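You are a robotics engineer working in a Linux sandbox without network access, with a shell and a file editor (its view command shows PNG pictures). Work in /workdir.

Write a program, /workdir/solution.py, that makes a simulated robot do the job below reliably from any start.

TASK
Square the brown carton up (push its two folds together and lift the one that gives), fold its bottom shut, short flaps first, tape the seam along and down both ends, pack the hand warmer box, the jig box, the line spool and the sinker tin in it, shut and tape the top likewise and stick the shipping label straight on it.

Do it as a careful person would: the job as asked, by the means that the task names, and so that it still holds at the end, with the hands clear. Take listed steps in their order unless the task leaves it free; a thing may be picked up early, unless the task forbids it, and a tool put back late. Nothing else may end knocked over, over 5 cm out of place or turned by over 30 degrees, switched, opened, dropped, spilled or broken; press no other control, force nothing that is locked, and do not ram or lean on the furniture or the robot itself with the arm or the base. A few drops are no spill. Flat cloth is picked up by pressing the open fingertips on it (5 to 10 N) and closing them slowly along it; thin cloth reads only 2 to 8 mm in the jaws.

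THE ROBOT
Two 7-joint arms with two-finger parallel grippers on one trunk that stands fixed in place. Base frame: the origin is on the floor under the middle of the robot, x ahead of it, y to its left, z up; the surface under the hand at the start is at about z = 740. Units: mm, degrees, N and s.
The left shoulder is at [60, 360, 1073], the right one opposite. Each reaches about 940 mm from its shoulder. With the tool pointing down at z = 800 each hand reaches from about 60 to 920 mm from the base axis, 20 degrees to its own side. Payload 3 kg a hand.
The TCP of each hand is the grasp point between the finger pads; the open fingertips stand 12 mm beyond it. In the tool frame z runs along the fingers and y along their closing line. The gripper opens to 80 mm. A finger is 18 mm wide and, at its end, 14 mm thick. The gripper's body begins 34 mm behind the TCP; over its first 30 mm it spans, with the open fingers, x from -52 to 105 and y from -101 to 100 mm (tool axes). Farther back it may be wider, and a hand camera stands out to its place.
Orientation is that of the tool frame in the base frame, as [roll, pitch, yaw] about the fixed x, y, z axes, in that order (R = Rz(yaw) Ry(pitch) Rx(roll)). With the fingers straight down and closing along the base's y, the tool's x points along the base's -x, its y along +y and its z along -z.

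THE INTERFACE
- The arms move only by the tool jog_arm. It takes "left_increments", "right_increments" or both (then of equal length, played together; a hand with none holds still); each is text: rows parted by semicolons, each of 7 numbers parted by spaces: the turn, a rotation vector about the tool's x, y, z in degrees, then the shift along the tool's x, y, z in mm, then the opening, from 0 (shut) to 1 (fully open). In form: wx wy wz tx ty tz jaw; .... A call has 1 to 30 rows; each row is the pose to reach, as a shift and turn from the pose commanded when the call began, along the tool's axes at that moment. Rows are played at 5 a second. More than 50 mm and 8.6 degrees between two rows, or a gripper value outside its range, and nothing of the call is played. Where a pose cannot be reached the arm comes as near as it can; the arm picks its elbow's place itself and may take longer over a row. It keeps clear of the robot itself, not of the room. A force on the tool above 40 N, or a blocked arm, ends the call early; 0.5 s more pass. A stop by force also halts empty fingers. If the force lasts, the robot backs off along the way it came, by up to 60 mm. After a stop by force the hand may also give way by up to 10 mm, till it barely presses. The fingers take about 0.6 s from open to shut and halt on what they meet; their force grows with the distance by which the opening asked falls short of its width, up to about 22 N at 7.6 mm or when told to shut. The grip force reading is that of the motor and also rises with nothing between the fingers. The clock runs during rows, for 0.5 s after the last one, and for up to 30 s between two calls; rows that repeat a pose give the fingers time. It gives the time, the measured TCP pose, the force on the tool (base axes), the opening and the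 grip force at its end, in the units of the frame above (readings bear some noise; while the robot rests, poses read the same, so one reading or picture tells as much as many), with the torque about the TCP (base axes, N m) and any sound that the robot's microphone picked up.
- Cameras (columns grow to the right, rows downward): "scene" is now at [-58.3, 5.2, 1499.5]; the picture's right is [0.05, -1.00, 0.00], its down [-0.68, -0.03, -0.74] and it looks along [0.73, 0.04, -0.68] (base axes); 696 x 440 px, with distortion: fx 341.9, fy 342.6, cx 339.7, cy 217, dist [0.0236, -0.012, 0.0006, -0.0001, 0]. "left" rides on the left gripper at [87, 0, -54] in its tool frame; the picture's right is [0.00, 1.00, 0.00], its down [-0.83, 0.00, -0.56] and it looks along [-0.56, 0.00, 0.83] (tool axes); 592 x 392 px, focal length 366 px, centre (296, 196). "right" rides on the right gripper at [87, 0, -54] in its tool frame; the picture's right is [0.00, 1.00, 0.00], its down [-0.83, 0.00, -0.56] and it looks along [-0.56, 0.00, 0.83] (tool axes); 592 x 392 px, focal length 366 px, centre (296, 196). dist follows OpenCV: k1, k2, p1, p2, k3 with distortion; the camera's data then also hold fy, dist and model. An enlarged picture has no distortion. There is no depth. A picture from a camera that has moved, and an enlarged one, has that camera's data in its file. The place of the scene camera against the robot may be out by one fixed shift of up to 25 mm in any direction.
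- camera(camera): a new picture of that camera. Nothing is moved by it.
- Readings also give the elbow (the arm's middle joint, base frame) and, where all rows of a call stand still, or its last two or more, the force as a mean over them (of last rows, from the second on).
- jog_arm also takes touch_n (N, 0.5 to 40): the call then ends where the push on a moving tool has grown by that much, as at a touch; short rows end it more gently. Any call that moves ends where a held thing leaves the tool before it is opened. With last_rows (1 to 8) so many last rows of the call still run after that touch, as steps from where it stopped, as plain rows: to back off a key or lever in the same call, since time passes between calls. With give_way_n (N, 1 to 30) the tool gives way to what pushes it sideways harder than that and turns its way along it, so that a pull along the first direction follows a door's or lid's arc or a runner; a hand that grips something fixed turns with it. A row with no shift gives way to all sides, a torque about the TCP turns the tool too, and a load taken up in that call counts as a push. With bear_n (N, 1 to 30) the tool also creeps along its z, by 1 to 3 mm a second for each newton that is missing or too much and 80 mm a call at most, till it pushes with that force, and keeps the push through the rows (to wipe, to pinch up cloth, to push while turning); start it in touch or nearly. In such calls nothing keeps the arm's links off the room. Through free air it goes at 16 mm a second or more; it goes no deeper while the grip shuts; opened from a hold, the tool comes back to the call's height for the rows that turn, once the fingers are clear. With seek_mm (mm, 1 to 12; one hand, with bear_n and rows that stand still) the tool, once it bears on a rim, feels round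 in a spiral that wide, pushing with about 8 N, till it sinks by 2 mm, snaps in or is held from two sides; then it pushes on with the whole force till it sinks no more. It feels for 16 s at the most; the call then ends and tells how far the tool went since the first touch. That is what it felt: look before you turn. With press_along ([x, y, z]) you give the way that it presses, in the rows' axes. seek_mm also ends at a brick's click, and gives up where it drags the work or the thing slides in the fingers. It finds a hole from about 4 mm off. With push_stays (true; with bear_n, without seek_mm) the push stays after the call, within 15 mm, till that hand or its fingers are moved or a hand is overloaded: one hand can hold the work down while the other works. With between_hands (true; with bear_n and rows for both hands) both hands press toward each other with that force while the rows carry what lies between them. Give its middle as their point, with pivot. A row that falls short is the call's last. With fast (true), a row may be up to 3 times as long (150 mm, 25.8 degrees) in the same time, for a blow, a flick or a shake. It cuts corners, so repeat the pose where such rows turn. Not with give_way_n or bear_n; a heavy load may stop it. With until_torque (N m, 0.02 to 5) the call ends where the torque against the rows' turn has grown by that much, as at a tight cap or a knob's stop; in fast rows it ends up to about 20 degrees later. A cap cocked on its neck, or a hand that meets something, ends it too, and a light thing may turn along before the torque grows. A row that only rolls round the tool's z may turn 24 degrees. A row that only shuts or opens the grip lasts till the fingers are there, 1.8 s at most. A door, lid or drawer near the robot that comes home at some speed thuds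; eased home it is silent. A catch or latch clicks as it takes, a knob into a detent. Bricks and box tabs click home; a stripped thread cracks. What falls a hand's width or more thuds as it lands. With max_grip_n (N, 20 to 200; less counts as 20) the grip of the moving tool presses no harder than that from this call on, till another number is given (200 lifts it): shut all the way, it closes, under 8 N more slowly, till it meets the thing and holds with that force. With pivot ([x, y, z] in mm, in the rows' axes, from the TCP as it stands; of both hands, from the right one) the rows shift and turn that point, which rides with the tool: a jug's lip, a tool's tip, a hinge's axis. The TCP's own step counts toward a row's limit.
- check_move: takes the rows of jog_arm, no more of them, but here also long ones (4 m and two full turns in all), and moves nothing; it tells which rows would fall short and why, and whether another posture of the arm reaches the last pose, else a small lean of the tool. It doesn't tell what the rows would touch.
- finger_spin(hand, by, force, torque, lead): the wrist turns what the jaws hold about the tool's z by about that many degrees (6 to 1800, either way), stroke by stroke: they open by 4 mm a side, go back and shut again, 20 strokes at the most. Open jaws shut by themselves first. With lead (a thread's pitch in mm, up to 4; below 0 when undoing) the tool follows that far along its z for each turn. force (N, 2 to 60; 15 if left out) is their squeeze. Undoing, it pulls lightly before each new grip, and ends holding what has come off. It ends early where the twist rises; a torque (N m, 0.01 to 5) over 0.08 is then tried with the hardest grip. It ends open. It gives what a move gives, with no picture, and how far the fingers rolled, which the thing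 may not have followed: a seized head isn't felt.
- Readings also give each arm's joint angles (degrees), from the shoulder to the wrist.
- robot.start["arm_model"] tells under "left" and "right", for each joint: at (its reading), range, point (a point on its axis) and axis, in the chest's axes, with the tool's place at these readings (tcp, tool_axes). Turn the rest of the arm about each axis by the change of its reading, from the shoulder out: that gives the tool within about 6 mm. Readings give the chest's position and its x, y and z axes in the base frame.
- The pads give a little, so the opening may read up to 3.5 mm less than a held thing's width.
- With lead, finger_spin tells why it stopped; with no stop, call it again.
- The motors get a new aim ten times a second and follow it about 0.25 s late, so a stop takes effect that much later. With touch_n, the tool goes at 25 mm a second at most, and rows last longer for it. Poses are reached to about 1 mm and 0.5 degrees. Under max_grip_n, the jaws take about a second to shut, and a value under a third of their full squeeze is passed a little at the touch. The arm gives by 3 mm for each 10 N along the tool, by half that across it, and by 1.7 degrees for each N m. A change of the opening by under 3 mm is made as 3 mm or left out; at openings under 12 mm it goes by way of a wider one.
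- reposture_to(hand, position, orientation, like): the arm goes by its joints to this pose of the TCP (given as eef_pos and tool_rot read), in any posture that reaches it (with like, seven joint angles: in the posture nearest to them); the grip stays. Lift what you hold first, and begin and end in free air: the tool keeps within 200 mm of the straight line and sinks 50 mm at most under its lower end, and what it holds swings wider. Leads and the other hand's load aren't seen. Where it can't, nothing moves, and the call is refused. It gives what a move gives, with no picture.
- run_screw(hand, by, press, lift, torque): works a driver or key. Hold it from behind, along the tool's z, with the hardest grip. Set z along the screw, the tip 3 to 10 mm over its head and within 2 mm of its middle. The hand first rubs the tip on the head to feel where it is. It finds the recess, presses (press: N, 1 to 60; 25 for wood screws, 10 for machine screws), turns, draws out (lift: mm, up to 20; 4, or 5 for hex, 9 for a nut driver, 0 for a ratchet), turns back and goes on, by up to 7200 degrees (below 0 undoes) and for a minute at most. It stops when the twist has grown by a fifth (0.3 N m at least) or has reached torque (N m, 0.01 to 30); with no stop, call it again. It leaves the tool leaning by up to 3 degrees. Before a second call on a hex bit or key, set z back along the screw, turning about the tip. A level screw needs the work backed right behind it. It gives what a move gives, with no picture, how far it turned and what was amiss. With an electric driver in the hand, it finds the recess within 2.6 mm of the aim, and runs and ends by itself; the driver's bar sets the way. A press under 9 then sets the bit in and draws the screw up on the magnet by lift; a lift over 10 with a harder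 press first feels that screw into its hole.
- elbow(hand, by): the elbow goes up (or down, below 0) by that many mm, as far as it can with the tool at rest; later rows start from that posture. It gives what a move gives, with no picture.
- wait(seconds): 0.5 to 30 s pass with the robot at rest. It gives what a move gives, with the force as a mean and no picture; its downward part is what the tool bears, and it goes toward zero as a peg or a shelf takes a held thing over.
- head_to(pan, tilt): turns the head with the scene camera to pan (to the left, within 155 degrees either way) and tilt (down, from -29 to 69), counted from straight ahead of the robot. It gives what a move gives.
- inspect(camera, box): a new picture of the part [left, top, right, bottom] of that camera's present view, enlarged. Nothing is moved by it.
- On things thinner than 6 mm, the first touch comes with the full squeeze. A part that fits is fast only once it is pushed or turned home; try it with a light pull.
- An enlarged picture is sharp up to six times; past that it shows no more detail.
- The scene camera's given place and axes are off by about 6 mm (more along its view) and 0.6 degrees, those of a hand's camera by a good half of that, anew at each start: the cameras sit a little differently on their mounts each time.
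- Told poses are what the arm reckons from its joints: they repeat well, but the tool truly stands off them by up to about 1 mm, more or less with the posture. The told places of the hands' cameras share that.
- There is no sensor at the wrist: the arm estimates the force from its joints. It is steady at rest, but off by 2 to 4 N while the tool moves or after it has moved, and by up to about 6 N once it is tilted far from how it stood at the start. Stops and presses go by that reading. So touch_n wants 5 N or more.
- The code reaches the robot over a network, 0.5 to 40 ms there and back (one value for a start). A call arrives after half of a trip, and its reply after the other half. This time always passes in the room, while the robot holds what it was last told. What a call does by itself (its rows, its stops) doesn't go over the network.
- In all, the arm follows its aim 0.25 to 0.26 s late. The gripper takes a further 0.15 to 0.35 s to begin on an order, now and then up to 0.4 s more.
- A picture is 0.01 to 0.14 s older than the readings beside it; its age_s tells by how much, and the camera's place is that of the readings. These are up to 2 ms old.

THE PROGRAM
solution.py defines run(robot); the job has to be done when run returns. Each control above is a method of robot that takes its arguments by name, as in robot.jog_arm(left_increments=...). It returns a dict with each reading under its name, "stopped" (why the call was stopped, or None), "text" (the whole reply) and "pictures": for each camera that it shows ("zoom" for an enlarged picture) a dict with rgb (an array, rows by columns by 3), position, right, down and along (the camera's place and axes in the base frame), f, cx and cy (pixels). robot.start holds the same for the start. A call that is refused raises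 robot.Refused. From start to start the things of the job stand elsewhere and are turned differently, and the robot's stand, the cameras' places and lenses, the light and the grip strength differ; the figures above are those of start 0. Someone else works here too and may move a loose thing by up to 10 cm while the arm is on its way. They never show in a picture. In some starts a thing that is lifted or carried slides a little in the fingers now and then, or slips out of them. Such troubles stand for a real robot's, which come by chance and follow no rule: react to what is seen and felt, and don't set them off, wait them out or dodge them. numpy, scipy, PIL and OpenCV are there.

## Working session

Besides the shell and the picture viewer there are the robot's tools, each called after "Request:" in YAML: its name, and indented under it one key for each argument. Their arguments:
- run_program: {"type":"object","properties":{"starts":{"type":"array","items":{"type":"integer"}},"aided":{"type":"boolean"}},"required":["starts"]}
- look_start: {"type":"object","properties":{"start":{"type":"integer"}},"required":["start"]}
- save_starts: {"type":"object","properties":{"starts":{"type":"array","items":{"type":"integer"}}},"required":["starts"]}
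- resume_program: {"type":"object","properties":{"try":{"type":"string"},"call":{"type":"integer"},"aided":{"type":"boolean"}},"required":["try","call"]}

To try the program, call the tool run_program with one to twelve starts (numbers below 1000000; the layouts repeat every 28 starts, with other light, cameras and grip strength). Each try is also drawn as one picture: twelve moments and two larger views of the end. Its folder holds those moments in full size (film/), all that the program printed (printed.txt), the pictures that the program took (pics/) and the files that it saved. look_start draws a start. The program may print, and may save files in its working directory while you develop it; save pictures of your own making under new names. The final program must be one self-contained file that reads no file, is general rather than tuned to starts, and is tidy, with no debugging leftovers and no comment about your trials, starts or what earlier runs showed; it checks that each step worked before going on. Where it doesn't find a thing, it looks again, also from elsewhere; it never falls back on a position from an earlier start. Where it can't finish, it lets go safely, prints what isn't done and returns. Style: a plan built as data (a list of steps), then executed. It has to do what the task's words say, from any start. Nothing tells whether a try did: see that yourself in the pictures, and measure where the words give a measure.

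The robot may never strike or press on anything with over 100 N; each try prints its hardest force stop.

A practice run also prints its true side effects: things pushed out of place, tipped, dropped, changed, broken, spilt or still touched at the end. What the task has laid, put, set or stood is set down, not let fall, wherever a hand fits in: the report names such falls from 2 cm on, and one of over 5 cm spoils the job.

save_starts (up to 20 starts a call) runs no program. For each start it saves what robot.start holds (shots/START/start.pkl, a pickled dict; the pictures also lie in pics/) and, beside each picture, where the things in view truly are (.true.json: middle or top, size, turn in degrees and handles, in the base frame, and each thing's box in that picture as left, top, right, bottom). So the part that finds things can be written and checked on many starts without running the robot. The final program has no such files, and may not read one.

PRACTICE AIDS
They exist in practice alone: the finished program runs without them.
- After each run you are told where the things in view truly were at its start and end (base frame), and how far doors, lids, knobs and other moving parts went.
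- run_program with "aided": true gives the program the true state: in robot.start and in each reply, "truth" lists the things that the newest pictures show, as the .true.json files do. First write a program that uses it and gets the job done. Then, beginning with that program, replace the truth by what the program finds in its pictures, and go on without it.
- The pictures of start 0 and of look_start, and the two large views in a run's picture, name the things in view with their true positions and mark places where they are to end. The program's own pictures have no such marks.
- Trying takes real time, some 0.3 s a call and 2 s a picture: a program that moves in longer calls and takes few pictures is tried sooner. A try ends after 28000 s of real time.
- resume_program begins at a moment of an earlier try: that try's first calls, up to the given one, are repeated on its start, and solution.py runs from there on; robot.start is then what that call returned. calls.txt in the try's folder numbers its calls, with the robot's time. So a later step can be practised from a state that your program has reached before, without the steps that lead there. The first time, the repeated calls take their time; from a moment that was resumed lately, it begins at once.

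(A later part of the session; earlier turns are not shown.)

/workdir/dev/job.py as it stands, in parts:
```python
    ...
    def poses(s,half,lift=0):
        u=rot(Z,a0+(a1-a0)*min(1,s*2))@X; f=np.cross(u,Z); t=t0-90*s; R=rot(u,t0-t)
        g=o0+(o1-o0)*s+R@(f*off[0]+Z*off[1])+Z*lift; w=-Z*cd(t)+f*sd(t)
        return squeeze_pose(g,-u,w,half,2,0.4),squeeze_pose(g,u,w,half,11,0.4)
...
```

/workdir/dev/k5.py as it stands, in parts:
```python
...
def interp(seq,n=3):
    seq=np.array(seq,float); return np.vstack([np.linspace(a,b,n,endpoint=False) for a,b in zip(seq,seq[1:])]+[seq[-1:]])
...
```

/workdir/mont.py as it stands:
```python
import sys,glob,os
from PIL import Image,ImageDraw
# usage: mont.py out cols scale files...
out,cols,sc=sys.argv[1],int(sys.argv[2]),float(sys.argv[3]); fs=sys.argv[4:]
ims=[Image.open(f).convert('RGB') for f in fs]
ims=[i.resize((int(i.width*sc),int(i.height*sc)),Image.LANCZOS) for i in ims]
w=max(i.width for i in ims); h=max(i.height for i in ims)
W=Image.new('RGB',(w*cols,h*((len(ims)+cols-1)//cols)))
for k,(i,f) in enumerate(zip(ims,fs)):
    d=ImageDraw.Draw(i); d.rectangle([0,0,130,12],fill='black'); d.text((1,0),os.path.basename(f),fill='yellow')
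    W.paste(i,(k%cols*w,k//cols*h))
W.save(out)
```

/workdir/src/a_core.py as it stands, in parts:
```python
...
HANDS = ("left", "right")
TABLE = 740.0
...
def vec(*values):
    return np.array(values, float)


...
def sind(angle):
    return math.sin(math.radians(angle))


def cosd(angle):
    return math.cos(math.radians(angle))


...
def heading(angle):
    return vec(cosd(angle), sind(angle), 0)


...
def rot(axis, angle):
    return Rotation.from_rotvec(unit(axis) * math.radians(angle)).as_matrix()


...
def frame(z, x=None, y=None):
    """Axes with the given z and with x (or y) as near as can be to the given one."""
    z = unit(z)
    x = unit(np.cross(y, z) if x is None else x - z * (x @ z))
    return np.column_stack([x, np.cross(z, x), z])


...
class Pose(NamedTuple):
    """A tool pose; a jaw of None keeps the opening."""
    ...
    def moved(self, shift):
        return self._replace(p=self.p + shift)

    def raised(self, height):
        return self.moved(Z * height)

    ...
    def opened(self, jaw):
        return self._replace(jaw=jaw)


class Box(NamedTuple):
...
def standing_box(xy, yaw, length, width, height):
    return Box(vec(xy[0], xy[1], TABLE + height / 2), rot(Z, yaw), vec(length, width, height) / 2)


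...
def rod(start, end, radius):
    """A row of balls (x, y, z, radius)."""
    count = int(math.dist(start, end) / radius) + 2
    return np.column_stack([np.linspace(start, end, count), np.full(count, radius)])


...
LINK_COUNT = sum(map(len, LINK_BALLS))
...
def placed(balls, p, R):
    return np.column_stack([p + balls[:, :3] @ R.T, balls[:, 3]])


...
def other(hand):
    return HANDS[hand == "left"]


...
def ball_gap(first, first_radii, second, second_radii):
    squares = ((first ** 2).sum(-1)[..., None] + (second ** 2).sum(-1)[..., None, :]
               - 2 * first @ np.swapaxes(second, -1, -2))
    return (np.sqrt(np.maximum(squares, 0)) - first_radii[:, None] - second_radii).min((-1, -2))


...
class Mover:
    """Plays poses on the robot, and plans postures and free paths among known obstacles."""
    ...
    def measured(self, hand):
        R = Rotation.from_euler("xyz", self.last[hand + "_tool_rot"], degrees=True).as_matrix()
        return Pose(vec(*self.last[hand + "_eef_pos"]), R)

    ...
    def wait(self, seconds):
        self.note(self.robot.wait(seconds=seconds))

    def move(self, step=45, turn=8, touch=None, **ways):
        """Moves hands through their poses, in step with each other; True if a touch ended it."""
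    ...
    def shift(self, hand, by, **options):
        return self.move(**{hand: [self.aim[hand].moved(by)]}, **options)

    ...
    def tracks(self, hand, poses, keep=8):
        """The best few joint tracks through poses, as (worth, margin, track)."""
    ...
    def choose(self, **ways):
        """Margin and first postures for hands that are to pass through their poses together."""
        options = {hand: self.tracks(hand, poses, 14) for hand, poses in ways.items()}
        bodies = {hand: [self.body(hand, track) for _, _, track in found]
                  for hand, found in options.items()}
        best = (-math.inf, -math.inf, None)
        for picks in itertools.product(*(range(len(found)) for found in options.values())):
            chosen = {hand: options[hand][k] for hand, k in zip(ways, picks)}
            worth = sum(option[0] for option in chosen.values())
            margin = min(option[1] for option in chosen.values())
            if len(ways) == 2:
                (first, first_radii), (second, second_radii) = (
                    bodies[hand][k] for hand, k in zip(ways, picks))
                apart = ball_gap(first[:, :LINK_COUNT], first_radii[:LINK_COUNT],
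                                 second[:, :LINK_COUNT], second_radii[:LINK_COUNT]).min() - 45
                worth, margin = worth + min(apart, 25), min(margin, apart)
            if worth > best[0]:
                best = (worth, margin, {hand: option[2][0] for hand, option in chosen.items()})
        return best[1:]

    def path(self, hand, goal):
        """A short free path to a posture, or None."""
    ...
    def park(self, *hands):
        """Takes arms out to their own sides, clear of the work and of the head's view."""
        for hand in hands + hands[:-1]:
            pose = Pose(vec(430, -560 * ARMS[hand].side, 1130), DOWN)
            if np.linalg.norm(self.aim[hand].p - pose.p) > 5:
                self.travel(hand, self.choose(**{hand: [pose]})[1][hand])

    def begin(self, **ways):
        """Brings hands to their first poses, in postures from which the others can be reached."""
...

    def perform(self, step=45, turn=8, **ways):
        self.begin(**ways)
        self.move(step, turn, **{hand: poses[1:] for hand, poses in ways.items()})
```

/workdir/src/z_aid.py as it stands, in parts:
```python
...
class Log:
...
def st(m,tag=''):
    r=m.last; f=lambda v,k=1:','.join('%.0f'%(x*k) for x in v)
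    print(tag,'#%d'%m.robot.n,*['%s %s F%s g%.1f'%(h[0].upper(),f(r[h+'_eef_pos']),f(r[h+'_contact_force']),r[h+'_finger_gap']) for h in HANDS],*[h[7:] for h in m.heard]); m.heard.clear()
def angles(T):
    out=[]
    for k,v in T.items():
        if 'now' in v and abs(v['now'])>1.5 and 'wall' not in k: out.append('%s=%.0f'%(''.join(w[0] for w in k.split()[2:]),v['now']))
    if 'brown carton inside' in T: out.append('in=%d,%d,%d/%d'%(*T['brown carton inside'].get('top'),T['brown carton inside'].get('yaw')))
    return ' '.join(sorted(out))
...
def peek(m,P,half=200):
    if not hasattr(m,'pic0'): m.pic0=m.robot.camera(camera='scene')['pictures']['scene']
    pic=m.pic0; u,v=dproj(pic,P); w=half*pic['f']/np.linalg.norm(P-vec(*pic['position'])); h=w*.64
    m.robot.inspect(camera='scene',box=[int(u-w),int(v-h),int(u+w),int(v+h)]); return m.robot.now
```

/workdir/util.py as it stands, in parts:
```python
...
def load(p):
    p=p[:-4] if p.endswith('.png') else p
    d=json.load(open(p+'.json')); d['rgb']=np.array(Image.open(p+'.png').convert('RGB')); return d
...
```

Request:
resume_program:
  try: "041_start6"
  call: 143
  aided: true

```text
start 6: the program ran to its end; ended at 327 s after 40 calls; force stops 0; side effects: none; picture: runs/046_start6/film.png
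truly, at the start (base frame, mm): hand warmer box middle [706.0, 147.0, 757.0], turned -56.0 degrees; brown carton inside top [655.0, -125.0, 818.0], turned -90.0 degrees; jig box middle [605.0, 282.0, 753.0], turned 141.0 degrees; line spool middle [577.0, 178.0, 752.0], turned -171.0 degrees; sinker tin middle [710.0, 272.0, 754.0], turned -8.0 degrees; shipping label middle [851.0, 89.0, 815.0], turned -100.0 degrees; brown carton back bottom flap middle [611.0, -275.0, 751.0], turned to 0.0 degrees (shut 90.0, open 0.0); brown carton front bottom flap middle [611.0, -125.0, 742.0], turned to 0.0 degrees (shut 90.0, open 0.0); brown carton left bottom flap middle [615.0, -100.0, 748.0], turned to 0.0 degrees (shut 90.0, open 0.0); brown carton back wall middle [700.0, -275.0, 751.0], turned to 178.0 degrees (shut 90.0, open 0.0); brown carton left wall middle [700.0, -100.0, 748.0], turned to 2.0 degrees (shut 90.0, open 0.0); brown carton back top flap middle [789.0, -275.0, 751.0], turned to 0.0 degrees (shut 90.0, open 0.0); brown carton left top flap middle [785.0, -100.0, 748.0], turned to 0.0 degrees (shut 90.0, open 0.0); brown carton front top flap middle [789.0, -125.0, 742.0], turned to 0.0 degrees (shut 90.0, open 0.0); blue tape gun middle [749.0, -461.0, 769.0], turned 6.0 degrees
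truly, at the end (base frame, mm): brown carton middle [527.0, -56.0, 866.0], turned -65.0 degrees; hand warmer box middle [706.0, 171.0, 757.0], turned -57.0 degrees; brown carton inside top [596.0, -23.0, 911.0], turned -65.0 degrees; jig box middle [605.0, 282.0, 753.0], turned 141.0 degrees; line spool middle [577.0, 178.0, 752.0], turned -171.0 degrees; sinker tin middle [710.0, 272.0, 754.0], turned -8.0 degrees; shipping label middle [600.0, -27.0, 919.0], turned -155.0 degrees; brown carton left bottom flap middle [569.0, 33.0, 913.0], turned to 90.0 degrees (shut 90.0, open 0.0); brown carton front bottom flap middle [561.0, -39.0, 917.0], turned to 90.3 degrees (shut 90.0, open 0.0); brown carton back bottom flap middle [633.0, -9.0, 917.0], turned to 90.3 degrees (shut 90.0, open 0.0); brown carton left wall middle [553.0, 68.0, 866.0], turned to 88.6 degrees (shut 90.0, open 0.0); brown carton right bottom flap middle [625.0, -81.0, 913.0], turned to 90.0 degrees (shut 90.0, open 0.0); brown carton back wall middle [667.0, 7.0, 866.0], turned to 91.4 degrees (shut 90.0, open 0.0); brown carton right wall middle [641.0, -116.0, 866.0], turned to 88.6 degrees (shut 90.0, open 0.0); brown carton left top flap middle [554.0, 67.0, 782.0], turned to 1.0 degrees (shut 90.0, open 0.0); brown carton front top flap middle [527.0, -56.0, 778.0], turned to 0.2 degrees (shut 90.0, open 0.0)
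truly, parts that move: brown carton back bottom flap turns from 90 (shut) to 0 (open) degrees: 0 at the start, 0 to 90.3 on the way, 90.3 at the end; brown carton front bottom flap turns from 90 (shut) to 0 (open) degrees: 0 at the start, 0 to 90.3 on the way, 90.3 at the end; brown carton left bottom flap turns from 90 (shut) to 0 (open) degrees: 0 at the start, 0 to 90 on the way, 90 at the end; brown carton back wall turns from 90 (shut) to 0 (open) degrees: 178 at the start, 91.3 to 178 on the way, 91.4 at the end; brown carton left wall turns from 90 (shut) to 0 (open) degrees: 2 at the start, 2 to 88.7 on the way, 88.6 at the end; brown carton back top flap turns from 90 (shut) to 0 (open) degrees: 0 at the start, 0 to 1.2 on the way, 0.8 at the end; brown carton left top flap turns from 90 (shut) to 0 (open) degrees: 0 at the start, 0 to 1 on the way, 1 at the end; brown carton front top flap turns from 90 (shut) to 0 (open) degrees: 0 at the start, 0 to 0.6 on the way, 0.2 at the end
shut #11 L 802,98,854 F2,1,0 g0.3 R 430,-560,1130 F-0,2,-0 g47.9
    [855.0, 89.0, 833.0] -101.0 13 [815.0, 851.0]
pull #12 L 810,97,888 F-1,0,-1 g0.3 R 430,-560,1130 F0,2,-0 g47.9
    [858.0, 89.0, 850.0] -101.0 38 [815.0, 885.0]
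over #15 L 632,-101,1004 F-2,1,-1 g0.3 R 430,-560,1130 F-0,2,-0 g47.9
    [651.0, -140.0, 960.0] -155.0 49 [919.0, 1001.0]
touch #16 L 632,-101,996 F0,2,-1 g0.3 R 430,-560,1130 F-0,2,-0 g47.9
    [653.0, -143.0, 956.0] -155.0 43 [919.0, 993.0]
laid #17 L 620,-74,944 F0,1,4 g0.3 R 430,-560,1130 F-0,2,-0 g47.9
    [644.0, -126.0, 930.0] -155.0 0 [919.0, 942.0]
held #22 L 620,-74,944 F0,1,4 g0.3 R 652,-142,934 F-1,-0,7 g35.7
    [645.0, -125.0, 930.0] -155.0 0 [919.0, 942.0]
open #23 L 620,-74,946 F3,-0,4 g23.4 R 651,-141,934 F-1,1,7 g35.7
    [643.0, -122.0, 927.0] -155.0 1 [919.0, 935.0]
out #24 L 603,-40,946 F4,-5,8 g22.8 R 651,-140,934 F-1,4,7 g36.0
    [641.0, -118.0, 919.0] -155.0 0 [918.0, 919.0]
wiped #26 L 560,53,1062 F1,1,-1 g24.1 R 618,-69,934 F2,0,5 g36.0
    [600.0, -27.0, 919.0] -155.0 0 [919.0, 919.0]
end #29 L 560,52,1062 F0,1,1 g24.1 R 430,-559,1130 F-0,1,-1 g36.0
    [600.0, -27.0, 919.0] -155.0 0 [919.0, 919.0]
```

```bash
cd /workdir; python mont.py /tmp/m.png 4 0.47 runs/046_start6/pics/*zoom.png
```

```text
(no output)
```

View /tmp/m.png

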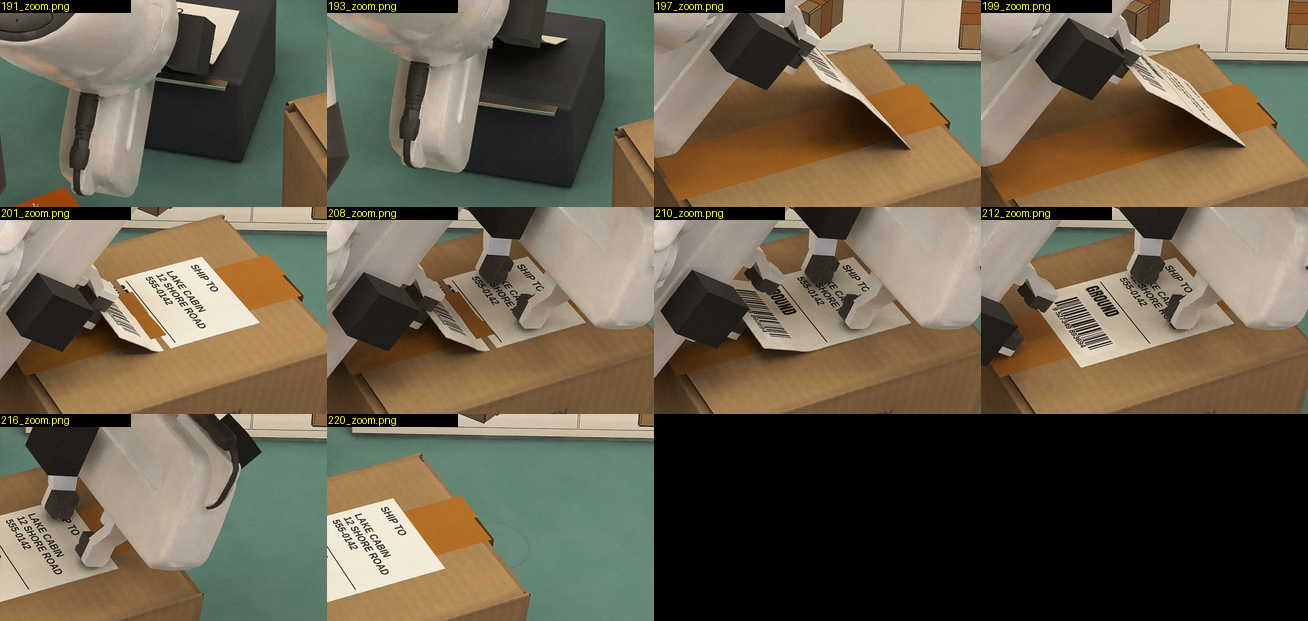

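```bash
cd /workdir; python - <<'E'
s=open('src/a_core.py').read()
s=s.replace('''                apart = ball_gap(first[:, :LINK_COUNT], first_radii[:LINK_COUNT],
                                 second[:, :LINK_COUNT], second_radii[:LINK_COUNT]).min() - 45
''','''                links = slice(LINK_COUNT)
                apart = min(ball_gap(first[:, links], first_radii[links], second, second_radii).min(),
                            ball_gap(first, first_radii, second[:, links], second_radii[links]).min())
                apart -= 35
''')
s=s.replace('''    def perform(self, step=45, turn=8, **ways):
        self.begin(**ways)
        self.move(step, turn, **{hand: poses[1:] for hand, poses in ways.items()})
''','''    def perform(self, script, ready=False):
        """Plays a script: a list of dicts, each the arguments of a move, or a wait."""
        if not ready:
            self.begin(**outline(script))
            script = script[1:]
        for line in script:
            if "wait" in line:
                self.wait(line["wait"])
            else:
                self.move(**line)


def outline(script):
    """A few poses of each hand that stand for a script; its first line holds the first poses."""
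    ways = {hand: list(poses) for hand, poses in script[0].items()}
    for line in script[1:]:
        count = max(len(line.get(hand, ())) for hand in HANDS)
        for k in sorted({round(k) for k in np.linspace(0, count - 1, 2 + count // 4)} if count else ()):
            for hand, way in ways.items():
                way.append(line[hand][k] if hand in line else way[-1])
    return ways
''')
open('src/a_core.py','w').write(s)
E
cat > /tmp/k.py <<'E'
import sys,pickle,time; sys.path.insert(0,'/workdir/src')
from a_core import *
class R: start=pickle.load(open('/workdir/shots/6/start.pkl','rb')); Refused=KeyError
m=Mover(R)
ROLLER=vec(141.5,-50.5,0); GR=frame(vec(sind(32),0,-cosd(32)),y=-Y); GT=vec(-48,-16,8)
B=np.vstack([rod((-140,-16,0),(-20,-16,0),19),[(37+28*cosd(a),7.5+28*sind(a),0,30) for a in range(0,360,45)],rod((100,-28,0),(141.5,-50.5,0),20)])
m.load['right']=placed(B,-GR.T@GT,GR.T)
def gun(p,psi,t):
    x=-Z*cosd(psi)+t*sind(psi); Rg=frame(np.cross(Z,t),x=x); return Pose(p-Rg@ROLLER+Rg@GT,Rg@GR)
def hold(top,t,s,lean,sidelean,yaw,off=0):
    f=np.cross(t,Z); z=-Z*cosd(lean)-t*sind(lean); z=z*cosd(sidelean)-f*sind(sidelean)
    R=frame(z,x=rot(Z,yaw)@t); return Pose(top+t*s+f*off-R@vec(0,0,12)+Z*5,R)
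def ways(W,a,z0,P0=-5,P1=-62,H2=(65,30,34,-90,57),mid=-50):
    top=vec(*W,z0); t=heading(a); at=lambda s,z,ps:gun(top+t*s+Z*z,ps,t)
    h1=hold(top,t,60,8,0,0); h2=hold(top,t,*H2)
    r=[at(*s) for s in [(-150,-45,P0),(-115,-45,P0),(-115,0,P0),(-100,12,P0),(mid,12,P0),(mid,12,P0)]+[(s,12,np.interp(s,[mid,100],[P0,P1])) for s in (-20,10,40,70,100)]+[(115,0,P1),(115,-48,P1),(115,-48,-38),(150,-48,-45)]]
    return dict(left=[h1.raised(70)]+[h1]*4+[h2]*10,right=r)
if __name__=='__main__':
  for z0 in (919,847):
    for W in ((520,-60),(600,-60),(690,-60),(520,-160),(600,-160),(690,-160),(600,20)):
        out=[]
        for a in (105,112,120,128):
            w=ways(W,a,z0); out.append('%3.0f(%3.0f,%3.0f)'%(m.choose(**w)[0],*[max([t[1] for t in m.tracks(h,w[h])],default=-99) for h in HANDS]))
        print(z0,W,*out)
E
time python /tmp/k.py
```

```text
919 (520, -60) -16( 38, 15) -16( 40, 15) -16( 38, 12) -16( 40,  6)
919 (600, -60) -32( 40, 28) -16( 40, 27) -16( 40, 24) -16( 40, 21)
919 (690, -60) -75( 15, 31) -44( 35, 27) -16( 39, 23) -16( 39, 14)
919 (520, -160) -16( 40,  3) -16( 40, -2) -16( 39, 15) -16( 36, 17)
919 (600, -160) -28( 39,  2) -16( 39, 16) -16( 39, 10) -16( 38,  9)
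919 (690, -160) -151(-145, 26) -53( 13, 22) -16( 35, 13) -16( 37, 16)
919 (600, 20) -38( 40, 29) -21( 40, 32) -16( 39, 28) -16( 41, 23)
847 (520, -60) -16( 36, 24) -16( 34, 23) -16( 33, 23) -16( 33, 19)
847 (600, -60) -26( 39, 26) -16( 38, 26) -16( 37, 24) -16( 36, 19)
847 (690, -60) -66( 14, 29) -37( 34, 27) -16( 37, 21) -16( 37, 17)
847 (520, -160) -19( 38,-19) -16( 37,-16) -16( 33,-12) -16( 28, 11)
847 (600, -160) -24( 37, 24) -16( 37, 23) -16( 35, 18) -16( 34, 15)
847 (690, -160) -159(-159, 26) -47( 10, 21) -16( 34, 17) -16( 35,  6)
847 (600, 20) -32( 39, 25) -17( 39, 26) -16( 37, 28) -16( 35, 23)
real	0m12.059s
user	0m11.925s
sys	0m0.208s
```

```bash
cd /workdir; cat > lay.py <<'E'
import json,numpy as np
def layout(s):
    T={}
    for c in ['scene','right','left']:
        for t in json.load(open(f'/workdir/shots/{s}/pics/000_{c}.true.json'))['things']: T[t['name']]=t
    L={}
    for k,n in (('feeder','label feeder'),('gun','blue tape gun'),('warmer','hand warmer box'),('jig','jig box'),('spool','line spool'),('tin','sinker tin')):
        if n in T: L[k]=(*T[n]['centre'][:2],T[n]['yaw'])
    if 'brown carton inside' in T:
        t=T['brown carton inside']; y=np.radians(t['yaw']+90); L['c']=(t['top'][0]+45*np.cos(y),t['top'][1]+45*np.sin(y),t['yaw']+90)
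    elif 'brown carton' in T: t=T['brown carton']; L['c']=(*t['centre'][:2],t['yaw']+90)
    return L
if __name__=='__main__':
    for s in range(28):
        L=layout(s); print(s,*['%s %d,%d%s'%(k[0],*L[k][:2],'/%d'%L[k][2] if k in('c','feeder') else '') for k in ('c','feeder','warmer','jig','spool','tin') if k in L])
E
python lay.py
```

```text
0 c 750,-175/0 f 884,51/-84 w 611,194 j 848,223 s 742,150 t 672,-3
1 c 720,-202/-10 w 801,170 j 557,-24 s 656,238 t 668,31
2 c 700,-175/0 w 741,0 j 578,-2 s 732,141 t 624,101
3 c 679,-192/-1 w 614,-12 j 824,158 s 620,108 t 564,214
4 c 700,-225/0 f 865,-24/-77 w 580,122 j 649,-49 s 784,137 t 675,191
5 c 700,-275/0 w 671,143 j 562,-116 s 578,75 t 748,-6
6 c 700,-125/0 w 706,147 j 605,282 s 577,178 t 710,272
7 c 700,-175/0 f 871,102/-96 w 740,-1 j 606,30 s 702,122 t 656,227
8 c 650,-275/0 f 822,-91/-93 w 679,-59 j 522,-41 s 749,35 t 522,67
9 c 650,-175/0 w 673,60 j 550,235 s 563,113 t 751,188
10 c 650,-125/0 w 586,55 j 756,296 s 704,166 t 532,143
11 c 700,-275/0 w 611,73 j 726,-76 s 584,-88 t 700,13
12 c 700,-175/0 w 683,18 j 566,-10 s 615,132 t 811,192
13 c 700,-125/0 w 728,46 j 605,95 s 735,255 t 602,243
14 c 698,-167/5 f 744,98/-112 w 609,2 j 492,48 s 489,226 t 618,207
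15 c 700,-125/0 w 614,36 j 608,190 s 590,301 t 768,291
16 c 661,-128/-4 w 726,51 j 682,162 s 579,145 t 678,290
17 c 650,-275/0 w 680,5 j 527,-56 s 608,-93 t 553,138
18 c 576,-214/2 w 748,114 j 548,1 s 508,196 t 584,105
19 c 650,-125/0 f 820,119/-121 w 650,74 j 537,93 s 499,245 t 600,209
20 c 600,-225/0 f 795,-53/-64 w 644,13 j 534,169 s 480,-43 t 630,121
21 c 700,-125/0 f 821,87/-100 w 655,124 j 666,28 s 575,276 t 688,278
22 c 700,-225/0 f 881,-4/-75 w 690,24 j 582,2 s 627,182 t 737,165
23 c 650,-225/0 f 838,-38/-96 w 616,-62 j 682,49 s 528,-35 t 561,111
24 c 700,-125/0 w 691,70 j 596,176 s 637,269 t 747,210
25 c 650,-225/0 f 844,0/-81 w 687,31 j 529,-49 s 629,149 t 641,-85
26 c 650,-225/0 f 770,100/-55 w 541,37 j 514,-87 s 627,211 t 638,-79
27 c 650,-125/0 f 826,122/-105 w 675,42 j 544,34 s 620,134 t 605,306
```

```bash
cd /workdir; cat > src/b_things.py <<'E'


# ---------------------------------------------------------------- the things and their sizes

HALF_LENGTH, HALF_WIDTH = 103.5, 78.5
LONG_CREASE, SHORT_CREASE, FLAP = 51.0, 47.0, 76.0
LYING, INVERTED, UPRIGHT = TABLE + 78.5, TABLE + 126.0, TABLE + 54.0
LABEL_HEIGHT, LABEL_LENGTH, LABEL_WIDTH = TABLE + 75.0, 114.0, 76.0


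class Spot(NamedTuple):
    """Where a thing is: its middle and its turn about the vertical."""
    p: np.ndarray
    yaw: float

    @property
    def along(self):
        return heading(self.yaw)

    @property
    def across(self):
        return heading(self.yaw - 90)

    def at(self, along=0.0, across=0.0, up=0.0):
        return self.p + self.along * along + self.across * across + Z * up

    def level(self, z):
        return self._replace(p=vec(self.p[0], self.p[1], z))

    def toward(self, end, share):
        return Spot(self.p + (end.p - self.p) * share, self.yaw + (end.yaw - self.yaw) * share)


class Item(NamedTuple):
    length: float
    width: float
    height: float
    round: bool


ITEMS = {"hand warmer box": Item(80, 52, 34, False), "jig box": Item(85, 50, 26, False),
         "line spool": Item(54, 54, 24, True), "sinker tin": Item(49, 49, 28, True)}

# The tape gun's frame: x from the handle to the roller, z along the roller's axis.
ROLLER, ROLLER_RADIUS = vec(141.5, -50.5, 0), 12.0
GUN_GRASP = Pose(vec(-48, -16, 8), frame(vec(sind(32), 0, -cosd(32)), y=-Y))
GUN_BALLS = np.vstack([rod((-140, -16, 0), (-20, -16, 0), 19), rod((100, -28, 0), ROLLER, 22),
                       [(37 + 28 * cosd(a), 7.5 + 28 * sind(a), 0, 30) for a in range(0, 360, 45)]])


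def gun_boxes(gun):
    parts = [(-87, -16, 0, 134, 24, 46), (120, -35, 0, 68, 56, 58)]
    parts += [(37, 7.5, turn, 102, 44, 58) for turn in (0, 45, 90, 135)]
    return [standing_box(gun.at(x, -y), gun.yaw + turn, *size) for x, y, turn, *size in parts]


def feeder_boxes(label):
    return [standing_box(label.at(26), label.yaw, 118, 120, 75),
            Box(label.p, rot(Z, label.yaw), vec(LABEL_LENGTH, LABEL_WIDTH, 2) / 2)]


def flat_box(flat):
    return standing_box(flat.at(-75), flat.yaw, 354, 254, 12)


def lying_box(carton):
    return standing_box(carton.p, carton.yaw, 207, 254, 157)


def carton_box(carton, flaps=FLAP, spread=0.0):
    height = carton.p[2] + LONG_CREASE + flaps - TABLE
    return standing_box(carton.p, carton.yaw, 207 + 2 * spread, 157 + 2 * spread, height)


# ---------------------------------------------------------------- scripts of poses

def together(pairs, **options):
    left, right = zip(*pairs)
    return dict(left=list(left), right=list(right), **options)


def fold_block(flat, offset, lean, back=0.0, up=0.0):
    """The left fingertips on the table against the flat carton's left fold."""
    R = frame(-Z * cosd(lean) - flat.along * sind(lean), x=flat.along)
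    tip = flat.at(102 + back, offset, 4 + up + 18 * (sind(lean) - sind(12)))
    return Pose(tip - R @ vec(-9, 0, 12), R, 0.75)


def fold_lift(flat, offset, angle, back=0.0, up=0.0):
    """The right hand's outer pad on the right fold, as that swings up about its crease."""
    R = frame(-Z * cosd(10) + flat.along * sind(10), y=flat.along)
    lower = np.interp(angle, [15, 30, 55, 75, 90], [0, 4, 7, 12, 14])
    tip = flat.at(-100 - 150 * cosd(angle) - back, offset, 9.2 + 150 * sind(angle) - lower + up)
    return Pose(tip - R @ vec(0, -40, 12), R, 1.0)


def approach_folds(flat, offset):
    def both(up):
        return fold_block(flat, offset, 12, 8, up), fold_lift(flat, offset, 0, 10, up)
    return [together([both(110)]), together([both(15)]), together([both(0)], step=6),
            dict(left=[fold_block(flat, offset, 12)], step=4)]


def raise_fold(flat, pushed, offset):
    """Swings the walls past square and holds them, so that they stay square when let go."""
    def both(angle):
        lean = np.interp(angle, [30, 70], [12, 25])
        return (fold_block(flat, offset, lean, max(0, angle - 78) * 1.3, max(0, angle - 95) * 3),
                lift(angle))

    def lift(angle, **options):
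        return fold_lift(pushed, offset, angle, **options)
    return [together([both(a) for a in np.linspace(0, 12, 9)]),
            together([both(a) for a in np.linspace(12, 105, 17)[1:]]),
            dict(left=[fold_block(flat, offset, 25, 130, 200)]),
            dict(right=[lift(a) for a in np.linspace(105, 138, 6)]), dict(wait=25),
            dict(right=[lift(a) for a in np.linspace(138, 80, 10)] + [lift(80, back=10, up=70)])]


def stand_script(start, end):
    """Pinches the upper long flap of the lying carton and stands it with that end up."""
    def held(share, up, jaw=0.0):
        carton, pitch = start.toward(end, share), 90 * share
        out = -carton.across * cosd(pitch) + Z * sind(pitch)
        side = carton.across * sind(pitch) + Z * cosd(pitch)
        R = frame(-out * cosd(20) - carton.along * sind(20), x=-carton.along)
        crease = carton.p + side * 76.75 + out * LONG_CREASE + Z * up
        sag = rot(carton.along, 3 * share)
        return Pose(crease + sag @ out * 60, sag @ R, jaw)
    near = held(0, 0, 0.5)
    swing = [held(s, 40 + 30 * math.sin(math.pi * s)) for s in np.linspace(0, 1, 16)]
    return [dict(right=[near.moved(Z * 40 - start.across * 70)]),
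            dict(right=[near.moved(-start.across * 45), near], step=15),
            dict(right=[held(0, 0)] * 4), dict(right=[held(0, 40)], step=8), dict(right=swing),
            dict(right=[held(1, 12)], step=10), dict(right=[held(1, -1)], step=3),
            dict(right=[held(1, -1, 0.4)] * 4), dict(right=[held(1, 70, 0.4)])]


def tumble_script(start, end):
    """Takes the inverted carton between the fingertips of both hands and lays it on its side."""
    def both(share, half, up=0.0):
        carton = start.toward(end, share)._replace(yaw=start.toward(end, min(1, 2 * share)).yaw)
        roll = rot(carton.along, 90 * share)
        middle = carton.p + roll @ (Z * 15 - carton.across * 35) + Z * up
        lean = roll @ (carton.across * sind(65) - Z * cosd(65))
        poses = []
        for push, tilt in ((-carton.along, 2), (carton.along, 11)):
            R = frame(push * cosd(tilt) + lean * sind(tilt), x=-lean)
            poses.append(Pose(middle - push * half - R @ vec(9, 0, 12), R, 0.4))
        return poses
    swing = [both(s, 98, 15 + 50 * math.sin(math.pi * s)) for s in np.linspace(0, 1, 16)]
    return [together([both(0, 145, 40)]), together([both(0, 130)]), together([both(0, 110)], step=8),
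            together([both(0, 98)], step=3), together([both(0, 98, 15)], step=8), together(swing),
            together([both(1, 98)], step=4), together([both(1, 115)], step=5),
            together([both(1, 145, 30), both(1, 150, 130)])]


def on_flap(crease, inward, angle, radius, R, gap):
    """Open jaws with the tip of the inner finger on the outside of a flap."""
    edge = inward * sind(angle) + Z * cosd(angle)
    normal = Z * sind(angle) - inward * cosd(angle)
    inner = R[:, 1] * np.sign(R[:, 1] @ inward)
    lowest = min((R @ vec(x, 0, 12) + inner * y) @ normal for x in (-9, 9) for y in (40, 54))
    tip = R[:, 2] * 12 + inner * (40 + 14 * np.clip(0.5 - 2.5 * (inner @ normal), 0, 1))
    sideways = np.cross(edge, normal)
    return Pose(crease + edge * (radius - tip @ edge) + normal * (3.5 + gap - lowest)
                - sideways * (tip @ sideways), R, 1.0)


def short_flaps_script(carton):
    """Folds the short flaps well past flat and holds them, so that they spring back to flat."""
    def both(angle, gap=0.0, up=0.0):
        lean = np.interp(angle, [0, 60, 100, 145], [20, 25, 22, 6])
        return [on_flap(carton.at(100 * side, 0, SHORT_CREASE + up), -carton.along * side, angle,
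                        np.interp(angle, [0, 90], [44, 42]),
                        frame(-carton.along * side * sind(lean) - Z * cosd(lean), y=carton.along), gap)
                for side in (1, -1)]
    return [together([both(0, 25, 70)]),
            together([both(0, 15)] + [both(a) for a in np.linspace(-8, 150, 26)]), dict(wait=20),
            together([both(a) for a in np.linspace(150, 75, 8)] + [both(75, 20, 80)])]


def long_flaps_script(carton):
    """Folds the long flaps, the far one with the left hand; the hands lean away from each other."""
    def both(angle, gap=0.0, up=0.0):
        poses = []
        for side in (1, -1):
            inward, away = -carton.across * side, carton.along * side
            down = inward * sind(10) - Z * cosd(10)
            R = frame(down * cosd(30) - away * sind(30), x=away)
            poses.append(on_flap(carton.at(2 * side, 75 * side, LONG_CREASE + up), inward, angle,
                                 np.interp(angle, [0, 90], [56, 50]), R, gap))
        return poses
    return [together([both(0, 25, 70)]),
            together([both(0, 15)] + [both(a) for a in np.linspace(-8, 94, 24)]), dict(wait=25),
            together([both(a) for a in np.linspace(94, 45, 6)] + [both(45, 20, 70)])]


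def top_press(carton, along, across, R, jaw, up=0.0):
    """The lowest corner of the fingertips at a place on the shut carton."""
    lowest = min((R @ vec(x, y, 0))[2] for x in (-9, 9) for y in (-14, 14))
    return Pose(carton.at(along, across, 53 + up - lowest) - R[:, 2] * 12, R, jaw)


def seam_hold(carton, up):
    """Open jaws across the seam, a finger on each long flap."""
    R = frame(-Z * cosd(16) - carton.along * sind(16), x=carton.along)
    return top_press(carton, 62, 0, R, 0.6, up)


def side_hold(carton, up):
    """Shut fingers on the far long flap, beside the roller's track."""
    down = (-Z * cosd(30) - carton.along * sind(30)) * cosd(34) - carton.across * sind(34)
    return top_press(carton, 65, 57, frame(down, x=carton.across), 0.0, up)


def gun_pose(carton, grasp, along, up, lean, push=(0.0, 0.0)):
    """The hand's pose for a place of the roller's axis over the seam, pressed on by push."""
    R = frame(np.cross(Z, carton.along), x=carton.along * sind(lean) - Z * cosd(lean))
    lever = R @ (ROLLER - grasp.p)
    force = carton.along * push[0] + Z * push[1]
    give = force * 0.22 + np.cross(np.cross(lever, force), lever) * 2.97e-5
    return Pose(carton.at(along, 0, 53 + up) - lever + give, R @ grasp.R, 0.0)


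END, TAIL, FIRST_LEAN, LAST_LEAN = HALF_LENGTH + ROLLER_RADIUS, -48.0, -5.0, -62.0


def tape_start_script(carton, grasp):
    def gun(*place):
        return gun_pose(carton, grasp, *place)
    return [dict(left=[seam_hold(carton, 90)], right=[gun(-END - 45, TAIL + 20, FIRST_LEAN)]),
            dict(left=[seam_hold(carton, 10)], step=15), dict(left=[seam_hold(carton, -6)], step=4),
            dict(right=[gun(-END - 18, TAIL, FIRST_LEAN)], step=20),
            dict(right=[gun(-END, TAIL, FIRST_LEAN, (6, 0))], step=4)]


def tape_run_script(carton, grasp):
    """Rolls up one end, along the seam and down the other end, then tips the blade in."""
    def gun(*place):
        return gun_pose(carton, grasp, *place)

    def corner(side, angle, lean):
        out = side * sind(angle), cosd(angle)
        return gun(side * HALF_LENGTH + ROLLER_RADIUS * out[0], ROLLER_RADIUS * out[1], lean,
                   (-3.5 * out[0], -3.5 * out[1]))
    first = [gun(-END, z, FIRST_LEAN, (5, 0)) for z in np.linspace(TAIL, -4, 8)]
    first += [corner(-1, a, FIRST_LEAN) for a in np.linspace(90, 0, 7)]
    first += [gun(s, ROLLER_RADIUS, FIRST_LEAN, (0, -8)) for s in np.linspace(-98, -50, 8)]
    seam = [gun(s, ROLLER_RADIUS, np.interp(s, [-50, 100], [FIRST_LEAN, LAST_LEAN]), (0, -7))
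            for s in np.linspace(-50, 100, 22)]
    last = [corner(1, a, LAST_LEAN) for a in np.linspace(0, 90, 7)]
    last += [gun(END, z, LAST_LEAN, (-5, 0)) for z in np.linspace(-5, TAIL, 8)]
    return [dict(right=first),
            dict(left=[seam_hold(carton, 25)], step=10), dict(left=[side_hold(carton, 25)]),
            dict(left=[side_hold(carton, 8)], step=8), dict(left=[side_hold(carton, -9)], step=3),
            dict(right=seam), dict(right=last),
            dict(right=[gun(END, TAIL, lean, (-4, 0)) for lean in (-52, -44, -38)], turn=2),
            dict(right=[gun(END + 35, TAIL, -45)], step=5),
            dict(left=[side_hold(carton, 30).moved(carton.across * 10),
                       side_hold(carton, 130).moved(carton.across * 70)])]


def gun_grasp_pose(gun, grasp=GUN_GRASP):
    R = rot(Z, gun.yaw)
    return Pose(gun.p + R @ grasp.p, R @ grasp.R)
E
cat > /tmp/k.py <<'E'
import sys,pickle,time
exec(open('/workdir/src/a_core.py').read()+open('/workdir/src/b_things.py').read())
class R: start=pickle.load(open('/workdir/shots/6/start.pkl','rb')); Refused=KeyError
m=Mover(R)
def mg(s): return '%3.0f'%m.choose(**outline(s))[0]
GL=placed(GUN_BALLS,-GUN_GRASP.R.T@GUN_GRASP.p,GUN_GRASP.R.T)
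for W in ((520,-60),(600,-60),(690,-60),(520,-140),(600,-140),(690,-140),(600,20)):
    out=[]
    for a in (110,118,126):
        o=[]
        for z in (INVERTED,UPRIGHT):
            c=Spot(vec(*W,z),a); m.load['right']=None
            o+=[mg(short_flaps_script(c)),mg(long_flaps_script(c))]
            m.load['right']=GL; o+=[mg(tape_start_script(c,GUN_GRASP)+tape_run_script(c,GUN_GRASP))]
        out.append(''.join(o))
    print(W,*out,sep=' |')
m.load['right']=None
for cx,cy in ((577,-214),(650,-275),(650,-125),(750,-175),(700,-275)):
    f=Spot(vec(cx,cy,TABLE),90); W=Spot(vec(cx-60,-70,INVERTED),118); L=Spot(vec(cx,cy,LYING),85)
    o=[mg(approach_folds(f,0)+raise_fold(f,f,0)),mg(stand_script(L,W))]
    for dx,a in ((0,90),(-40,100),(-80,110),(-40,118)):
        L=Spot(vec(cx+dx,-120,LYING),a); o+=['|',mg(tumble_script(W,L)),mg(stand_script(L,W.level(UPRIGHT)))]
    print(cx,cy,*o)
E
time python /tmp/k.py
```

```text
(520, -60) | 24 16  3 21 15  3 | 19 19  9 15 17  7 | 12 22  3  4 21  9
(600, -60) | 32 24-18 24 25-13 | 30 29  4 21 27  2 | 22 33  5  8 31  6
(690, -60) | 37-inf-282 32-inf-367 | 32 18-29 30 25-12 |  9 36  3 21 39  3
(520, -140) | 23 11 -1 18 10-20 | 17 14 -1  7 13-15 | 12 20  9  2 17  9
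(600, -140) | 29 23-10 29 22 -8 | 26 26  5 23 25  4 | 21 31  8 13 30  9
(690, -140) | 37-inf-234 32-inf-223 | 33-inf-139 29-inf-93 | 14 20  6 25 26  4
(600, 20) | 33 31-27 29 27-24 | 27 33 -2 23 31 -0 | 23 36  6 21 35  5
577 -214  31   7 |  19  19 |  18   7 |  17 -inf |  17 -inf
650 -275  32  12 |  29  25 |  28  13 |  27 -10 |  25 -62
650 -125  34  30 |  29  25 |  28  13 |  27 -10 |  25 -62
750 -175  15  -0 |  29  18 |  29  17 |  18   6 | -484 -13
700 -275  -3  18 |  32  31 |  33  18 |  31   5 | -123  -5
real	0m19.083s
user	0m18.987s
sys	0m0.152s
```

```bash
cd /workdir; cat > src/x2.py <<'E'
def tcarton(m,c,z):
    T=peek(m,c.p); t=T['brown carton']; a=(t['yaw']+180)%180; o=vec(*t['centre']); s=Spot(o,a)
    if z!=LYING: o=o+s.across*76.75*np.sign((c.p-o)@s.across)
    print('carton',o[:2].round(),a,angles(T)); return Spot(o,a).level(z)
def run(robot):
    m=Mover(Log(robot)); flat=Spot(vec(700,-125,TABLE),90); gun=Spot(vec(749,-461,769),6)
    m.obstacles={'feeder':feeder_boxes(Spot(vec(851,89,815),-10)),'carton':[flat_box(flat)],'gun':gun_boxes(gun),
      'items':[standing_box(c,0,70,70,34) for c in ((706,147),(605,282),(577,178),(710,272))]}
    m.perform(approach_folds(flat,-15))
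    m.shift('right',flat.along*25,touch=6,step=4); st(m,'touch')
    pushed=flat._replace(p=flat.at((m.aim['right'].p-fold_lift(flat,-15,0).p)@flat.along+9))
    print(pushed.p-flat.p)
    m.perform(raise_fold(flat,pushed,-15),True)
    m.obstacles['carton']=[lying_box(flat)]; m.park('left','right')
    c=tcarton(m,flat.level(LYING),LYING); W=Spot(vec(640,-80,INVERTED),122)
    m.perform(stand_script(c,W)); st(m,'stood'); m.obstacles['carton']=[carton_box(W)]
    m.perform(short_flaps_script(W)); m.perform(long_flaps_script(W)); m.obstacles['carton']=[carton_box(W,48)]; m.park('left','right')
    c=tcarton(m,W,INVERTED)
    g=gun_grasp_pose(gun); del m.obstacles['gun']
    m.obstacles['gun']=gun_boxes(gun)
    m.perform([dict(right=[g.raised(120).opened(0.6)]),dict(right=[g.raised(20)],step=20),dict(right=[g],step=5),dict(right=[g.opened(0)]*5),dict(right=[g.raised(60)],step=15),dict(right=[g.raised(250)])])
    del m.obstacles['gun']; m.load['right']=placed(GUN_BALLS,-GUN_GRASP.R.T@GUN_GRASP.p,GUN_GRASP.R.T)
    s=tape_start_script(c,GUN_GRASP); m.begin(**outline(s+tape_run_script(c,GUN_GRASP))); m.perform(s[1:],True); st(m,'wall')
    h=m.measured('right'); ro=h.p+h.R@GUN_GRASP.R.T@(ROLLER-GUN_GRASP.p); d=(ro-c.p)@c.along+END; print(d)
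    c=c._replace(p=c.at(d))
    for l in tape_run_script(c,GUN_GRASP): m.move(**l); st(m)
    m.obstacles['carton']=[carton_box(c,3)]; m.park('left')
    m.perform([dict(right=[g.raised(200)]),dict(right=[g.raised(20)],step=25),dict(right=[g],step=4),dict(right=[g.opened(0.6)]*4),dict(right=[g.raised(200)])])
    m.load['right']=None; m.obstacles['gun']=gun_boxes(gun); m.park('right')
    c=tcarton(m,c,INVERTED); L=Spot(vec(680,-130,LYING),92)
    m.perform(tumble_script(c,L)); m.obstacles['carton']=[lying_box(L)]; m.park('left')
    m.perform(stand_script(L,W.level(UPRIGHT))); m.obstacles['carton']=[carton_box(W.level(UPRIGHT))]; m.park('right')
    c=tcarton(m,W.level(UPRIGHT),UPRIGHT); st(m,'up')
E
cat src/a_core.py src/b_things.py src/z_aid.py src/x2.py > solution.py
```

```text
(no output)
```

Request:
run_program:
  starts: [6]
  aided: true

```text
start 6: the program ran to its end; ended at 313 s after 132 calls; force stops 0; side effects: none; picture: runs/047_start6/film.png
truly, at the start (base frame, mm): hand warmer box middle [706.0, 147.0, 757.0], turned -56.0 degrees; brown carton inside top [655.0, -125.0, 818.0], turned -90.0 degrees; jig box middle [605.0, 282.0, 753.0], turned 141.0 degrees; line spool middle [577.0, 178.0, 752.0], turned -171.0 degrees; sinker tin middle [710.0, 272.0, 754.0], turned -8.0 degrees; shipping label middle [851.0, 89.0, 815.0], turned -100.0 degrees; brown carton back bottom flap middle [611.0, -275.0, 751.0], turned to 0.0 degrees (shut 90.0, open 0.0); brown carton front bottom flap middle [611.0, -125.0, 742.0], turned to 0.0 degrees (shut 90.0, open 0.0); brown carton left bottom flap middle [615.0, -100.0, 748.0], turned to 0.0 degrees (shut 90.0, open 0.0); brown carton back wall middle [700.0, -275.0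, 751.0], turned to 178.0 degrees (shut 90.0, open 0.0); brown carton left wall middle [700.0, -100.0, 748.0], turned to 2.0 degrees (shut 90.0, open 0.0); brown carton back top flap middle [789.0, -275.0, 751.0], turned to 0.0 degrees (shut 90.0, open 0.0); brown carton left top flap middle [785.0, -100.0, 748.0], turned to 0.0 degrees (shut 90.0, open 0.0); brown carton front top flap middle [789.0, -125.0, 742.0], turned to 0.0 degrees (shut 90.0, open 0.0); blue tape gun middle [749.0, -461.0, 769.0], turned 6.0 degrees
truly, at the end (base frame, mm): brown carton middle [706.0, -41.0, 792.0], turned -58.0 degrees; hand warmer box middle [717.0, 164.0, 757.0], turned -55.0 degrees; jig box middle [605.0, 282.0, 753.0], turned 141.0 degrees; line spool middle [577.0, 178.0, 752.0], turned -171.0 degrees; sinker tin middle [710.0, 272.0, 754.0], turned -8.0 degrees; shipping label middle [851.0, 90.0, 815.0], turned -100.0 degrees
truly, parts that move: brown carton back bottom flap turns from 90 (shut) to 0 (open) degrees: 0 at the start, -2.9 to 90.3 on the way, 90.1 at the end; brown carton front bottom flap turns from 90 (shut) to 0 (open) degrees: 0 at the start, 0 to 90.3 on the way, 90.2 at the end; brown carton left bottom flap turns from 90 (shut) to 0 (open) degrees: 0 at the start, 0 to 142 on the way, 89.9 at the end; brown carton back wall turns from 90 (shut) to 0 (open) degrees: 178 at the start, 45 to 178 on the way, 91.6 at the end; brown carton left wall turns from 90 (shut) to 0 (open) degrees: 2 at the start, 2 to 135.1 on the way, 88.4 at the end; brown carton back top flap turns from 90 (shut) to 0 (open) degrees: 0 at the start, -8.1 to 0.7 on the way, 0.6 at the end; brown carton left top flap turns from 90 (shut) to 0 (open) degrees: 0 at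 the start, 0 to 13.1 on the way, 1.1 at the end; brown carton front top flap turns from 90 (shut) to 0 (open) degrees: 0 at the start, -3 to 0.9 on the way, -1.2 at the end
touch #8 L 685,-10,754 F-2,1,-1 g59.8 R 685,-333,768 F1,1,0 g80.1
[ 0.         13.69146801  0.        ]
carton [ 692. -128.] 83.0 in=648,-122,818/-97
stood #29 L 430,560,1130 F-1,0,-1 g59.8 R 708,-38,1047 F-2,2,0 g32.2
carton [639. -78.] 124.0 in=639,-78,911/-56
wall #71 L 602,-25,932 F-2,3,12 g47.2 R 704,-188,1064 F4,-1,-5 g22.0 rip
-0.23071849568378866
 #72 L 602,-25,932 F-1,1,10 g47.6 R 670,-140,1122 F2,2,1 g22.0 rip, rip, rip
 #73 L 602,-24,958 F-0,0,-1 g47.9 R 670,-140,1122 F2,3,2 g22.0
 #74 L 652,15,964 F-1,2,-0 g0.0 R 669,-140,1122 F1,3,3 g22.0
 #75 L 652,15,947 F1,1,-0 g0.0 R 669,-140,1122 F1,3,3 g22.0
 #76 L 653,16,936 F-4,6,13 g0.0 R 669,-140,1122 F1,3,2 g22.0
 #77 L 653,16,936 F-3,5,12 g0.0 R 488,130,1045 F1,7,2 g22.0 rip, rip, rip, rip
 #78 L 653,15,936 F-1,4,14 g0.0 R 484,136,993 F-0,6,-5 g22.0
 #79 L 653,15,936 F-1,3,13 g0.0 R 518,85,1044 F-1,8,-3 g22.0 snap
 #80 L 653,15,936 F-1,3,13 g0.0 R 486,133,1029 F4,4,-4 g22.0
 #81 L 711,54,1069 F1,3,-1 g0.0 R 487,133,1029 F2,3,-4 g22.0
carton [639. -78.] 124.0 in=639,-78,911/-56
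carton [641. -82.] 122.0 in=641,-82,748/-58
up #127 L 430,560,1130 F-1,1,1 g31.8 R 430,-560,1130 F1,0,-1 g32.2
```

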